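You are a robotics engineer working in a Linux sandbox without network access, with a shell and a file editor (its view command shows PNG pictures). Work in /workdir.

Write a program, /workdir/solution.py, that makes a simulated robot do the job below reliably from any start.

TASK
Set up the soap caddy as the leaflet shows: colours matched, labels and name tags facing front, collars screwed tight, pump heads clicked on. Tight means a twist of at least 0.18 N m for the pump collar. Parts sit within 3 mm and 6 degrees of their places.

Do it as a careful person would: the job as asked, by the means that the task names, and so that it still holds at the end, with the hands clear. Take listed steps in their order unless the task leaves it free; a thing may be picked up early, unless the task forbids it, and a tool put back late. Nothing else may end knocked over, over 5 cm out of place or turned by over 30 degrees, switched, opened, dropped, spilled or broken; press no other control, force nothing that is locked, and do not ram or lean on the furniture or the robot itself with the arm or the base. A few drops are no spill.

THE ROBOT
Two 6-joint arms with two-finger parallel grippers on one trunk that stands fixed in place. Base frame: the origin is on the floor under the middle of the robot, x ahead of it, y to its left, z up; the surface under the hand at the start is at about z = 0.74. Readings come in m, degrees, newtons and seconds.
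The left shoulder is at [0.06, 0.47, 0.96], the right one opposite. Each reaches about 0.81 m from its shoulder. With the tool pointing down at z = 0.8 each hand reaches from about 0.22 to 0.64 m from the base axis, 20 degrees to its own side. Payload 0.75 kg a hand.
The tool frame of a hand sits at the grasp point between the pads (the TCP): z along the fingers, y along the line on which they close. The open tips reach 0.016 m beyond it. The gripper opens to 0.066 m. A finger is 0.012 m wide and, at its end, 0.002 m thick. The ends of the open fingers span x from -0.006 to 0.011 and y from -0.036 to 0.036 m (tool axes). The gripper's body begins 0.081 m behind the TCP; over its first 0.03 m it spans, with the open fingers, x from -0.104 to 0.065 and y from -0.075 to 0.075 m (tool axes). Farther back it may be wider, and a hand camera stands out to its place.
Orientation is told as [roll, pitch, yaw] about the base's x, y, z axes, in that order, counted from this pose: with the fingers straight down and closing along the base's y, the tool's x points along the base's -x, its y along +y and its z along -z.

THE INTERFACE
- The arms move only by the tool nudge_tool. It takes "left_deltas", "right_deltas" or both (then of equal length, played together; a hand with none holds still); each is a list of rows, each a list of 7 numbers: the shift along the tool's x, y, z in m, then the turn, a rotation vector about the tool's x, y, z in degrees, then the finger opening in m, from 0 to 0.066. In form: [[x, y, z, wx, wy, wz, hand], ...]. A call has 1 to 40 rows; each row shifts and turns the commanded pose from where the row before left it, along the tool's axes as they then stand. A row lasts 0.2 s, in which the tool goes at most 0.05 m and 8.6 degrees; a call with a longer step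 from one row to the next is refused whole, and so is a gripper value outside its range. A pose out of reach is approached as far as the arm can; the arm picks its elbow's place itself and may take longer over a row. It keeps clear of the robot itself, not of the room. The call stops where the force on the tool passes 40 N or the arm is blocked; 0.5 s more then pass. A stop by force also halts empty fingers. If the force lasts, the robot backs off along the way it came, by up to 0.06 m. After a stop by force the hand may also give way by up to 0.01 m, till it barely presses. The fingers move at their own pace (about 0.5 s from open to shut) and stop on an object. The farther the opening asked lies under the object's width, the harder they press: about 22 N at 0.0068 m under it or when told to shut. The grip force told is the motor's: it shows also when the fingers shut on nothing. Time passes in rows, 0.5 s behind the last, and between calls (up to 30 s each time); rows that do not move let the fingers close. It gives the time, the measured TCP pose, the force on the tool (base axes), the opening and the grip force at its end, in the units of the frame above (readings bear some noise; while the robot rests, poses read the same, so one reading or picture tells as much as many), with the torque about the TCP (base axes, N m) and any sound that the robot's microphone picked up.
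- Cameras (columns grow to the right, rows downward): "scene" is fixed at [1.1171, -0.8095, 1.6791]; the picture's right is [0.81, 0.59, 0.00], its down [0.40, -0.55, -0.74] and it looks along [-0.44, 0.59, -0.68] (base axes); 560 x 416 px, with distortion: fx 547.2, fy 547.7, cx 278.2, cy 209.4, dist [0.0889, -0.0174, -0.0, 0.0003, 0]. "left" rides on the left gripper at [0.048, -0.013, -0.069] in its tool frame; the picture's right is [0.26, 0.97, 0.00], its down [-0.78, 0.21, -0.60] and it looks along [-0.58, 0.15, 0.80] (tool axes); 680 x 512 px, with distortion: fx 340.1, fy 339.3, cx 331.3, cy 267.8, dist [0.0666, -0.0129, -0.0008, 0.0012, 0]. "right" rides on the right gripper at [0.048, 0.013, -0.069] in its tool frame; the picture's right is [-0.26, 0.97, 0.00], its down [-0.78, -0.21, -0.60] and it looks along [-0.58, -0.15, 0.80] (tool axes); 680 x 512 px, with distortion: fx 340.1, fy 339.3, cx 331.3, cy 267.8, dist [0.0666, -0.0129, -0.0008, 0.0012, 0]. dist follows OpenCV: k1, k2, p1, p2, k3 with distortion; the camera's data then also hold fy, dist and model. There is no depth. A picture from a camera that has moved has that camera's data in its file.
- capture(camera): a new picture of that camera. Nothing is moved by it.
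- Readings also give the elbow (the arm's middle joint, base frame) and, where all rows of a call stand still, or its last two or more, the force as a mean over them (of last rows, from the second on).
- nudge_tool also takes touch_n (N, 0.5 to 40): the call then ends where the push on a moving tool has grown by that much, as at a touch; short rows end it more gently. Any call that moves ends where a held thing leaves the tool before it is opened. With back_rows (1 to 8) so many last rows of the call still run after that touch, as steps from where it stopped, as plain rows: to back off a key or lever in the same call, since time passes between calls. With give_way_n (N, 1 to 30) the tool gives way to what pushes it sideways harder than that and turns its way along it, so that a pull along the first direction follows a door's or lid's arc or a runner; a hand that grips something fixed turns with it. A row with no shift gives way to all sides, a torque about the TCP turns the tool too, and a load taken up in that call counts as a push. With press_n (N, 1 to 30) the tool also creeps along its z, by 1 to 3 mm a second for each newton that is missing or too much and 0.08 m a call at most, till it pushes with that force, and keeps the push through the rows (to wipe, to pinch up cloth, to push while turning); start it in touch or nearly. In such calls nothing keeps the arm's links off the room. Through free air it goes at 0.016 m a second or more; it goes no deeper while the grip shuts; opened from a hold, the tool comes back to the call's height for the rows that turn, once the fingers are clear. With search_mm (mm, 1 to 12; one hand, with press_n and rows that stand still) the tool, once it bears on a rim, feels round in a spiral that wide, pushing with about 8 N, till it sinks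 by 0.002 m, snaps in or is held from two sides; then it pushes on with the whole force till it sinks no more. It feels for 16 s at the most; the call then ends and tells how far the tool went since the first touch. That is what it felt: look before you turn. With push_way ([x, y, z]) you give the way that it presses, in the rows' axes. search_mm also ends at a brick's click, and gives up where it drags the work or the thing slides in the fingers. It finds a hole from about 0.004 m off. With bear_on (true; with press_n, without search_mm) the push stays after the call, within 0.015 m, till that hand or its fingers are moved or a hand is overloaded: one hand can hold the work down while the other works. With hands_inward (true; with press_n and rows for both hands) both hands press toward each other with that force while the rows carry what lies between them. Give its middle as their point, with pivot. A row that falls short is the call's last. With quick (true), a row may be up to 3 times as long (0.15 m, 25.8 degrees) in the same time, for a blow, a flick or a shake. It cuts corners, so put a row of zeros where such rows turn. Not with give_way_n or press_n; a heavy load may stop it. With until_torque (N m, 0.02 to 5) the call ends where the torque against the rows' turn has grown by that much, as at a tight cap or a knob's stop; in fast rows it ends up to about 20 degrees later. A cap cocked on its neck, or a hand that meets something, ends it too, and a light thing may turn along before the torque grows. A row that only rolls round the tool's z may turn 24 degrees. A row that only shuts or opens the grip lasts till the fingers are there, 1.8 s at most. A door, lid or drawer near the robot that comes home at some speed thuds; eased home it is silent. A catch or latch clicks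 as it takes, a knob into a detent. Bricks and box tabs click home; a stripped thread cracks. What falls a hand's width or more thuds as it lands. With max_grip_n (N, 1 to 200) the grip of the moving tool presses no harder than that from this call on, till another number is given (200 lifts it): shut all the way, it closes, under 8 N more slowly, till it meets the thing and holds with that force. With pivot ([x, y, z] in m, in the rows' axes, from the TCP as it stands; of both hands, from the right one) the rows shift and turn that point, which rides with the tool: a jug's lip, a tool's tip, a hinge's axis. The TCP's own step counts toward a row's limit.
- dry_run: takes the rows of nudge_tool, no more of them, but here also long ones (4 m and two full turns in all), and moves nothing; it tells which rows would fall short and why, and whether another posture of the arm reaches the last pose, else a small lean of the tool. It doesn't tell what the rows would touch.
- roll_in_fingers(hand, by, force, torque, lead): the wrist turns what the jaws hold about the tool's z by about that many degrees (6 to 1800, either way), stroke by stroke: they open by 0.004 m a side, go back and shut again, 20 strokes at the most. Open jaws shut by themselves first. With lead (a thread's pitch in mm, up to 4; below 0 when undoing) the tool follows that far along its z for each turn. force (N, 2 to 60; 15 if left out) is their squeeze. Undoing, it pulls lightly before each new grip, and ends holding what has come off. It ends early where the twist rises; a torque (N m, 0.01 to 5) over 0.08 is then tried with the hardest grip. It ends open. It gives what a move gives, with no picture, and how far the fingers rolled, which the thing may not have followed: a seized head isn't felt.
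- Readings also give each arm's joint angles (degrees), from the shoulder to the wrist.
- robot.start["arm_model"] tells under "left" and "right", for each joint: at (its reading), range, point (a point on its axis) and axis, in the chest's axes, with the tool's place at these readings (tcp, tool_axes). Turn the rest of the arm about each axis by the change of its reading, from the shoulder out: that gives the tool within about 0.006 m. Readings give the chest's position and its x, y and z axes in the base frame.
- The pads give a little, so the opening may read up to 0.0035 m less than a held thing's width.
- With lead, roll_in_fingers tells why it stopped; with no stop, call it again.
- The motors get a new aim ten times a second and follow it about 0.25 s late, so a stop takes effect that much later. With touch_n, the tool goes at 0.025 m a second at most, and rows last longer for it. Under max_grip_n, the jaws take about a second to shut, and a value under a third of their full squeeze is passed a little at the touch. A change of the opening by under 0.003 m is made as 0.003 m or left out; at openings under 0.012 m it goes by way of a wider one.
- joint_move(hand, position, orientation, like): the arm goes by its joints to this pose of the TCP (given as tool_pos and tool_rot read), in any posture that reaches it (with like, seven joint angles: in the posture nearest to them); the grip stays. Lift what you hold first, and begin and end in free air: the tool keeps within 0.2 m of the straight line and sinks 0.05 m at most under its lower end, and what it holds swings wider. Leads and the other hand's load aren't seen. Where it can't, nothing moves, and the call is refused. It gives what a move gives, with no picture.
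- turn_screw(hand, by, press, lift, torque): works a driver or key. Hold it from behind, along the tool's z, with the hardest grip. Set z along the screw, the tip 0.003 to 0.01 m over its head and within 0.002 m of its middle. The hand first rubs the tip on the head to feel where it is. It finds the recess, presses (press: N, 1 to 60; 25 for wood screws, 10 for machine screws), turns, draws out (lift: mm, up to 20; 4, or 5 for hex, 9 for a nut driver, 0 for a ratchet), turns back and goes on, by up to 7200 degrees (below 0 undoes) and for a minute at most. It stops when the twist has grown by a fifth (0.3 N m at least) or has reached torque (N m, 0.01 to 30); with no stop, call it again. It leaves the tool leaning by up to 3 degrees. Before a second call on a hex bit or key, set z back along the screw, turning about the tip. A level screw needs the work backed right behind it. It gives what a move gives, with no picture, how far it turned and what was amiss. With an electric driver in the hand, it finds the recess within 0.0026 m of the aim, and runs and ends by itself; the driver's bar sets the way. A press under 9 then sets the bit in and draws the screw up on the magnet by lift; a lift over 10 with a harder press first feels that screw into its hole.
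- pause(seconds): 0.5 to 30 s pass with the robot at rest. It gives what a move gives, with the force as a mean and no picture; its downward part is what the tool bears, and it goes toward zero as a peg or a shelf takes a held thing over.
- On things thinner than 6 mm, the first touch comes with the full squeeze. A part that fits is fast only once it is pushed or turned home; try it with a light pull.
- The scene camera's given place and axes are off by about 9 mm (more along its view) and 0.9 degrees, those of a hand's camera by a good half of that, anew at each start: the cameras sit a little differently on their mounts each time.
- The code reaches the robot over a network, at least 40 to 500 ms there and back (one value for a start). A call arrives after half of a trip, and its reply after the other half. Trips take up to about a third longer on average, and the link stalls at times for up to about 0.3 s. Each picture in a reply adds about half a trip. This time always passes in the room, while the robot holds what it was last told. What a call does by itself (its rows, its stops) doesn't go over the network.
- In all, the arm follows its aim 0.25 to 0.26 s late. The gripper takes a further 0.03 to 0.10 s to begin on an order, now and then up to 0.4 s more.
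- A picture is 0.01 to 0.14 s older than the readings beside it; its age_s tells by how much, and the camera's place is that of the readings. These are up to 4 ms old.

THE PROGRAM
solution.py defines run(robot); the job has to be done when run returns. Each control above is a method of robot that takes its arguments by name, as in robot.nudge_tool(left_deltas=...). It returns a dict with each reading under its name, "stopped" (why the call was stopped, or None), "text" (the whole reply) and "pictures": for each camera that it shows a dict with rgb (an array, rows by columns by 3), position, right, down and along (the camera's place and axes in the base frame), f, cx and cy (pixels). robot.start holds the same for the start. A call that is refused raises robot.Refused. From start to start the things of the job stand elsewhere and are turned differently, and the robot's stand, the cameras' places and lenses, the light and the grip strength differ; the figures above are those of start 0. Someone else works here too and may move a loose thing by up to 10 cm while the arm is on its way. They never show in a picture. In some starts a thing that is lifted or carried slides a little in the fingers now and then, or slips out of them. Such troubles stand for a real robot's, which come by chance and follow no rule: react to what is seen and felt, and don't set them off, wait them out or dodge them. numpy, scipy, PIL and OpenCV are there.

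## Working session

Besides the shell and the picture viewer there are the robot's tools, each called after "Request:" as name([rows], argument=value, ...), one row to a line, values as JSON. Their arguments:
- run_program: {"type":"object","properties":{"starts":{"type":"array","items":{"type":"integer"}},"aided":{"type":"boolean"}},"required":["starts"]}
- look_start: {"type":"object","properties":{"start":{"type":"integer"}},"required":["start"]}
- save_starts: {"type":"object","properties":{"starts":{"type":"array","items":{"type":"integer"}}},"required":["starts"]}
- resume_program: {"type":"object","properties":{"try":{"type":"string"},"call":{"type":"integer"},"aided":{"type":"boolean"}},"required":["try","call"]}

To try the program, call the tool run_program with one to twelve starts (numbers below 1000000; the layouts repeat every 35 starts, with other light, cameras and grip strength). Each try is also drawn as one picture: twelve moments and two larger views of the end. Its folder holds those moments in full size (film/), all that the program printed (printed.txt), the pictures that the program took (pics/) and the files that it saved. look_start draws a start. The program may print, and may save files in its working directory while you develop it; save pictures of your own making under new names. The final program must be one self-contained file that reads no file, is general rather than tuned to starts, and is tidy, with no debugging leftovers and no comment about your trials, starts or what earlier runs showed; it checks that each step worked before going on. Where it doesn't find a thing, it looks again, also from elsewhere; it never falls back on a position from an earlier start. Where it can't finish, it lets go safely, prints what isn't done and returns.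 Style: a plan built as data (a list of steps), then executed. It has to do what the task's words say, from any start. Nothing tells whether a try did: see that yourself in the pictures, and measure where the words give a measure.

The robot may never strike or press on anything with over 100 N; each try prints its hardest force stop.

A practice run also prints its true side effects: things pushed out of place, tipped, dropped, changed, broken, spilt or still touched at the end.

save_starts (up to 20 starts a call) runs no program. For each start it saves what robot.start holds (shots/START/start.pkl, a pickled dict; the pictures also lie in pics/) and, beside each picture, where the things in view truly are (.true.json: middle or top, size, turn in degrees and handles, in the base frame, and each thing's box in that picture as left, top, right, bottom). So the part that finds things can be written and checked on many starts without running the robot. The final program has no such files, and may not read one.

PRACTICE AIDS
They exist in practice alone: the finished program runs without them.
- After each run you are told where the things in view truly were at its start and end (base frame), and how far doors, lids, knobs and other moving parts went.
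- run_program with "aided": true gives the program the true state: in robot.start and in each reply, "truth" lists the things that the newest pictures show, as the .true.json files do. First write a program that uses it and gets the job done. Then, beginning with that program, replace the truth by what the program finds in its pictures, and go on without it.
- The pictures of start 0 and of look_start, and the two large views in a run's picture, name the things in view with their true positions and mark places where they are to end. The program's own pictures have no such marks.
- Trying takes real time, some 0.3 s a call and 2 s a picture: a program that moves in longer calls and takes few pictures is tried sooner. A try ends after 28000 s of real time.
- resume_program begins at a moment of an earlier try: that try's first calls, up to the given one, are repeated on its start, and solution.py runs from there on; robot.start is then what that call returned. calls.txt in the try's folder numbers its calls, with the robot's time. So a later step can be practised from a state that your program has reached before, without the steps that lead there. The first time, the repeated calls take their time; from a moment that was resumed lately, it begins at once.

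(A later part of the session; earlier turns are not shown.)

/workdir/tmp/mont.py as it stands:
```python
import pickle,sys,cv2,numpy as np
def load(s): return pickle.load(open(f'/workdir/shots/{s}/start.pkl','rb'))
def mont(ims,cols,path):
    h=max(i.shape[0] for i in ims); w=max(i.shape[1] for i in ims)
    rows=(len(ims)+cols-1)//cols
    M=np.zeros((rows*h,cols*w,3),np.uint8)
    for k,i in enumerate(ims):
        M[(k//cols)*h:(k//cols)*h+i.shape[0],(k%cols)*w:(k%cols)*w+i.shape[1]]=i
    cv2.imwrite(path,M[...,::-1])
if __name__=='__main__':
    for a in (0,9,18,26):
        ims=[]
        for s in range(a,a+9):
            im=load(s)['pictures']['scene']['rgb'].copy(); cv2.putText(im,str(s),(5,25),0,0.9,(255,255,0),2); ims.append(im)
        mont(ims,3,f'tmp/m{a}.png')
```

```bash
cd /workdir; tail -32 runs/007_start7/printed.txt | cut -c1-220; grep -c . runs/007_start7/printed.txt; grep -n "SKIP\|refused\|\['" runs/007_start7/printed.txt | cut -c1-250; python - <<'E'
import pickle,cv2,numpy as np,sys
sys.path.insert(0,'tmp')
from mont import *
L=pickle.load(open('runs/007_start7/log.pkl','rb'))
d={l[0]:l[2]['pictures'][l[1]]['rgb'] for l in L}
up=lambda n:cv2.resize(d[n],(680,505))
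mont([d['gr1'],d['gr2'],d['gr3'],d['gr4'],up('p0'),up('p1'),up('p2'),up('p3'),up('p4')],3,'tmp/a.png')
E
```

```text
left [0.4905 0.1727 1.01  ] err [  3.   -1.9 -17.8] [1.4 1.4 0.2] F [5.4, -3.0, 0.1] dq [-0.06  2.47 -0.82  0.26  0.34 -0.23] q [-38.  28.  65.  10.  78. 141.] w 0.0659 0.0 141.7
left [0.4905 0.1727 1.01  ] err [-0.4  0.5 -7.6] [ 0.8  0.7 -0.3] F [-6.4, 3.9, -1.5] dq [-0.08  0.55  0.49  0.26 -0.07  0.29] q [-35.  37.  46.   0.  98.  86.] w 0.0659 0.1 144.5
left [0.4905 0.1227 0.96  ] err [  0.5   2.8 -14.8] [ 1.2  1.4 -0.2] F [4.6, -4.1, 0.7] dq [ 0.23  1.54 -0.05  0.09  0.4   0.43] q [-37.  37.  56.  -5.  80.  34.] w 0.0659 0.1 147.1
left [0.4905 0.0727 0.88  ] err [-1.5  2.2 -5.5] [ 0.6  0.6 -0.3] F [-0.1, 0.1, 1.3] dq [ 0.11  0.38  0.23 -0.12  0.29  0.46] q [-40.  39.  69.  -8.  54.  24.] w 0.0659 0.1 149.3
left [0.5005 0.0527 0.82  ] err [-1.2  2.4 -5.4] [ 0.8  0.7 -0. ] F [1.2, -0.1, 2.1] dq [ 0.09  0.5  -0.2   0.2   0.78 -0.07] q [-42.  43.  77.  -7.  32.  13.] w 0.0659 0.0 151.2
left [0.4905 0.0927 0.98  ] err [ -2.8   0.7 -25.1] [1.7 2.  0. ] F [1.4, -0.6, -2.0] dq [-0.15  1.85  1.14  0.08 -0.43 -0.11] q [-39.  34.  63.  -8.  68.  23.] w 0.0659 0.0 153.8
left [0.4705 0.2627 1.07  ] err [  2.8  -1.1 -20.3] [ 0.9  2.1 -0.3] F [1.6, -0.9, -1.9] dq [ 0.09  2.01  0.79 -0.12 -0.46  0.39] q [-27.  23.  60.  -0.  99. -26.] w 0.0659 0.1 156.4
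refused  row 1 steps farther than a row can; nothing moved
right [ 0.5005 -0.2073  1.07  ] err [ -0.1   0.4 -17.1] [-1.2  2.   0.1] F [5.2, 1.7, 0.9] dq [ 0.2   1.46  0.41 -0.71  0.24  0.43] q [ 19.  12.  86.  40.  59. -65.] w 0.0655 0.1 160.4
SKIP [0.4705 0.0727 1.07  ] [-41.4533  49.3416  11.5182  -8.0854 112.2806  45.028 ] 0.6277074999243822
SKIP [0.4705 0.0927 1.07  ] [-42.5839  49.5351  11.5182  -0.     118.9467 -42.5839] 0.6377661899521277
SKIP [0.4705 0.0927 1.07  ] [ -42.5839   49.5351   11.5182   -0.      118.9467 -112.5839] 0.6377661899521277
left [0.4705 0.2627 1.07  ] err [  2.6  -0.6 -17.9] [ 1.   1.8 -0.1] F [2.3, -1.5, 0.1] dq [ 0.06  1.78  0.7   0.04 -0.4   0.18] q [-27.  23.  60.   0. 100. -27.] w 0.0659 0.1 163.4
right [ 0.5705 -0.1273  0.96  ] err [ -4.3  -1.5 -11.9] [-0.6  1.4  0.2] F [-4.0, -3.6, -0.7] dq [-0.02  0.37  1.16  0.52 -0.04 -0.39] q [35. 35. 65. -2. 52.  5.] w 0.0655 0.1 166.6
right [ 0.5805 -0.1023  0.82  ] err [-2.9 -1.5 -6. ] [-0.7  0.7 -0. ] F [0.2, 1.2, 2.5] dq [ 0.11  0.36  0.21 -0.33  0.42  0.29] q [36. 49. 66. -6. 37. 10.] w 0.0655 0.0 168.3
right [ 0.5805 -0.1023  0.775 ] err [-3.7 -2.1 -6.8] [-0.9  1.1 -0.1] F [-1.7, -1.3, 1.3] dq [ 0.1   0.54 -0.15 -0.2   1.08  0.24] q [36. 53. 66. -6. 32. 11.] w 0.0 19.5 171.2
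right [ 0.5605 -0.1023  0.775 ] err [ 5.5 -9.2 -9.7] [-0.1  0.7 -1.3] F [9.9, 5.2, 0.9] dq [-1.04  1.18 -0.48  0.32 -0.08  0.08] q [36. 51. 72. -8. 28. 14.] w 0.0 20.2 172.8
right [ 0.5405 -0.1023  0.775 ] err [ 11.3 -14.9  -7.1] [ 0.1  0.2 -1.8] F [9.1, 3.0, 3.4] dq [-1.84  0.92 -0.3   0.3  -0.5  -0.2 ] q [ 37.  48.  78. -10.  25.  17.] w 0.0 20.1 173.8
right [ 0.5205 -0.1023  0.775 ] err [ 14.7 -18.3  -4.6] [-0.   0.1 -2.2] F [9.8, 2.8, 4.1] dq [-2.34  0.67 -0.33  0.26 -0.25 -0.32] q [ 38.  45.  83. -13.  23.  21.] w 0.0 20.4 174.8
right [ 0.5005 -0.1023  0.775 ] err [ 18.  -20.1  -3.1] [ 0.2 -0.1 -2.6] F [11.8, 3.0, 4.2] dq [-2.76  0.57 -0.33  0.2  -0.48 -0.24] q [ 39.  43.  87. -16.  21.  26.] w 0.0 20.3 175.7
right [ 0.4805 -0.1023  0.775 ] err [ 19.7 -19.9  -2.1] [ 0.2 -0.1 -2.8] F [11.0, 2.5, 4.8] dq [-2.9   0.56 -0.54  0.06 -0.25 -0.06] q [ 41.  41.  92. -21.  19.  31.] w 0.0 20.0 176.7
right [ 0.4605 -0.1023  0.775 ] err [ 18.6 -17.8  -0.9] [-0.1 -0.2 -2.3] F [9.3, 1.1, 5.7] dq [-2.72  0.39 -0.49 -0.   -0.08 -0.49] q [ 43.  39.  96. -25.  18.  37.] w 0.0 20.2 177.9
right [ 0.5805 -0.1023  0.775 ] err [-5.  -4.1 -9.6] [-0.8  0.9 -0.1] F [-5.0, -3.6, 1.3] dq [-0.    0.3   1.06 -0.21 -0.14  0.23] q [36. 53. 67. -6. 31. 11.] w 0.0 19.8 180.2
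right [ 0.5805 -0.1023  0.88  ] err [ -5.7  -4.2 -29.1] [-1.8  2.4  0. ] F [0.1, 0.7, -2.0] dq [ 0.01  2.2   0.7  -0.03  0.08  0.  ] q [36. 46. 63. -4. 44.  9.] w 0.0 20.3 181.6
right [ 0.3905 -0.1073  0.91  ] err [  0.2  -3.5 -17.3] [-1.4  1.1 -0.2] F [3.6, 4.2, -1.3] dq [-0.25  1.78  0.41 -0.11 -0.42 -0.05] q [  47.   32.   76.   -0.   74. -132.] w 0.0 19.7 187.1
right [ 0.3705 -0.1073  0.9   ] err [ -2.1  -3.4 -15.6] [-1.7  1.4  0.4] F [3.5, 5.2, -1.3] dq [-0.04  1.73  0.26 -0.07  0.16 -0.39] q [  49.   30.   81.   -0.   71. -131.] w 0.0 20.3 188.5
right [ 0.3555 -0.1073  0.9   ] err [ -1.6  -4.4 -15.3] [-1.6  1.3  0.4] F [3.5, 4.4, -0.9] dq [-0.17  1.59  0.5  -0.06 -0.04 -0.5 ] q [  51.   28.   84.   -0.   70. -130.] w 0.0 19.9 189.5
right [ 0.3405 -0.1073  0.9   ] err [ -0.6  -5.4 -15. ] [-1.6  1.2  0.1] F [4.4, 5.4, 0.8] dq [-0.35  1.51  0.63 -0.03 -0.17 -0.47] q [  52.   26.   87.   -0.   69. -128.] w 0.0 20.0 190.5
right [ 0.3255 -0.1073  0.9   ] err [  0.5  -4.9 -13.9] [-1.5  1.1  0.2] F [4.1, 3.5, 0.6] dq [-0.4   1.57  0.35 -0.06 -0.04 -0.6 ] q [  53.   24.   90.   -0.   68. -127.] w 0.0 20.2 191.4
right [ 0.3105 -0.1073  0.9   ] err [  5.5  -6.9 -12. ] [-1.3  0.8 -1. ] F [6.6, 4.9, 0.9] dq [-1.08  1.43  0.22 -0.07 -0.11 -0.02] q [  54.   23.   92.   -0.   67. -125.] w 0.0 19.6 192.4
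right [ 0.2955 -0.1073  0.9   ] err [ 5.5 -5.6 -8.6] [-0.9  0.6 -1. ] F [5.7, 4.7, 4.6] dq [-1.02  1.08  0.09 -0.   -0.04 -0.02] q [  56.   21.   94.   -0.   66. -123.] w 0.0 20.5 193.4
right [ 0.4105 -0.1073  0.93  ] err [-4.6 -4.5 -8.2] [-0.6  0.6 -0.1] F [-3.7, -4.2, -0.5] dq [ 0.01 -0.37  2.23  0.02 -0.98  0.06] q [  46.   31.   71.    0.   79. -134.] w 0.0 20.1 195.5
94
70:refused  row 1 steps farther than a row can; nothing moved
72:SKIP [0.4705 0.0727 1.07  ] [-41.4533  49.3416  11.5182  -8.0854 112.2806  45.028 ] 0.6277074999243822
73:SKIP [0.4705 0.0927 1.07  ] [-42.5839  49.5351  11.5182  -0.     118.9467 -42.5839] 0.6377661899521277
74:SKIP [0.4705 0.0927 1.07  ] [ -42.5839   49.5351   11.5182   -0.      118.9467 -112.5839] 0.6377661899521277
```

View /workdir/tmp/a.png

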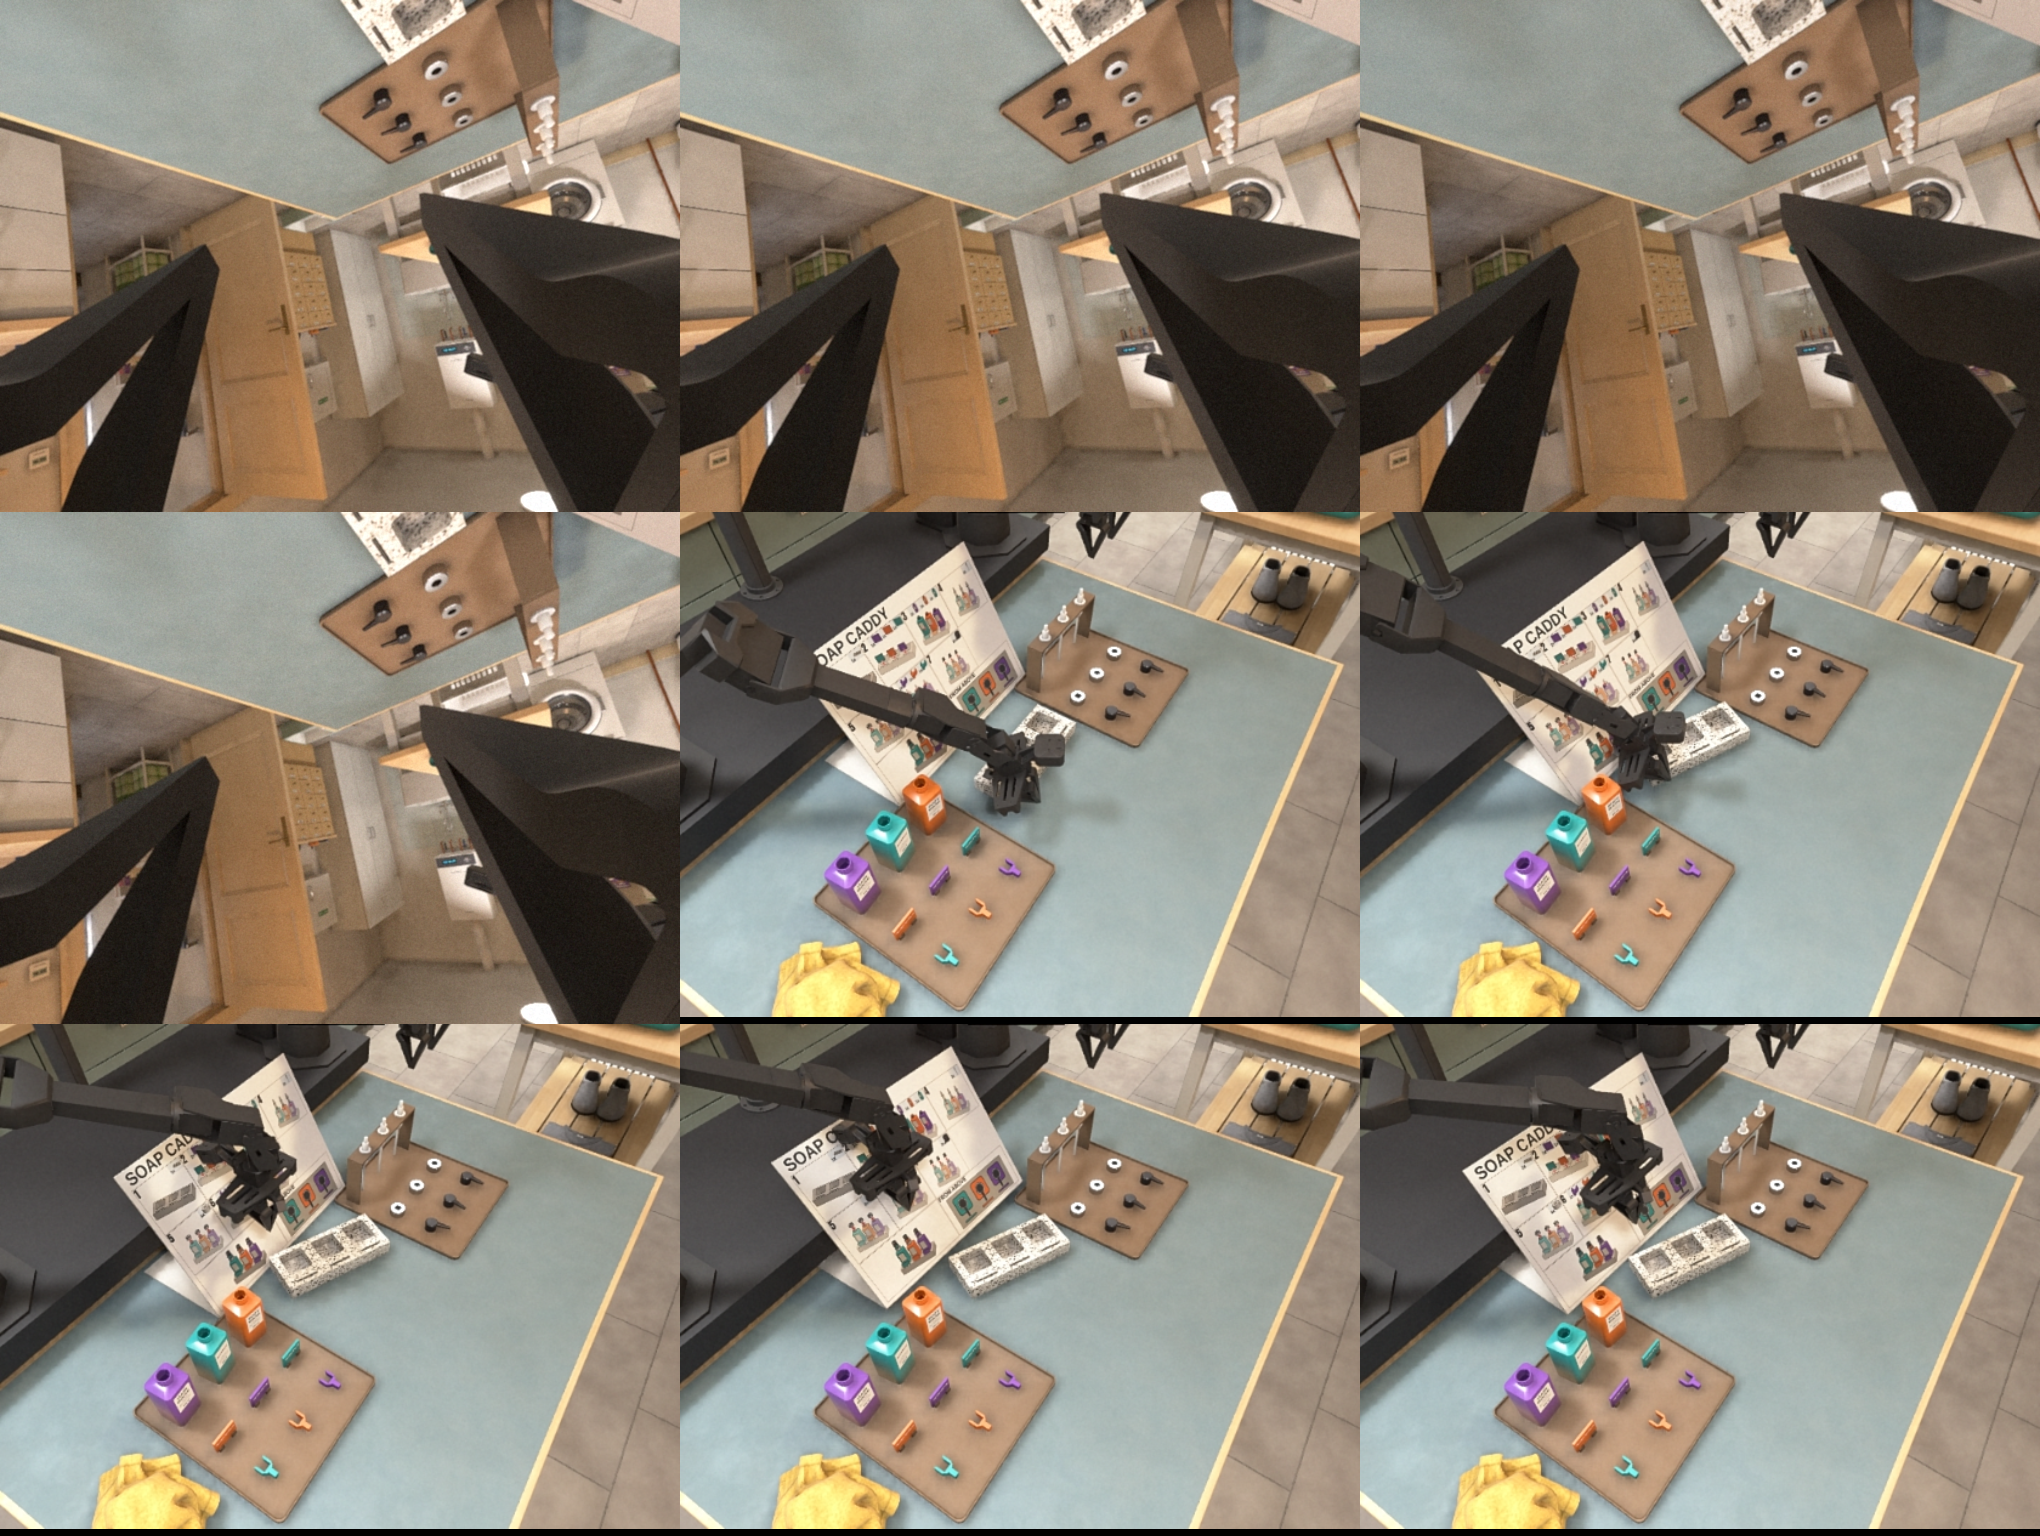

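```bash
cd /workdir; python - <<'E'
import pickle,cv2,numpy as np,sys
sys.path.insert(0,'tmp')
from mont import *
L=pickle.load(open('runs/007_start7/log.pkl','rb'))
d={l[0]:l[2]['pictures'][l[1]]['rgb'] for l in L}
print(list(d))
mont([d[n] for n in('rw0','rw2','rt4','rt7','rt10','rc4')],3,'tmp/a.png')
mont([d[n] for n in('lt4','lt7','lt10','lt11','rs2','rs1')],3,'tmp/b.png')
E
```

```text
['ru0', 'rw0', 'rw1', 'rw2', 'rw3', 'ru1', 'ru2', 'ru3', 'rt0', 'rt1', 'rt2', 'rt3', 'rt4', 'rt5', 'rt6', 'rt7', 'rt8', 'rt9', 'rt10', 'rt11', 'rc0', 'rc1', 'rc2', 'rc3', 'rc4', 'rc5', 'rc6', 'rc7', 'rc8', 'rc9', 'rs0', 'rs1', 'rs2', 'lu0', 'lw0', 'lw1', 'lw2', 'lw3', 'lu1', 'lu2', 'lu3', 'lt0', 'lt1', 'lt2', 'lt3', 'lt4', 'lt5', 'lt6', 'lt7', 'lt8', 'lt9', 'lt10', 'lt11', 'lc0', 'lc1', 'lc2', 'lc3', 'lc4', 'lc5', 'lc6', 'lc7', 'lc8', 'lc9', 'ls0', 'ls1', 'ls2', 'gr1', 'gr2', 'gr3', 'gr4', 'sc', 'p0', 'p1', 'p2', 'p3', 'p4']
```

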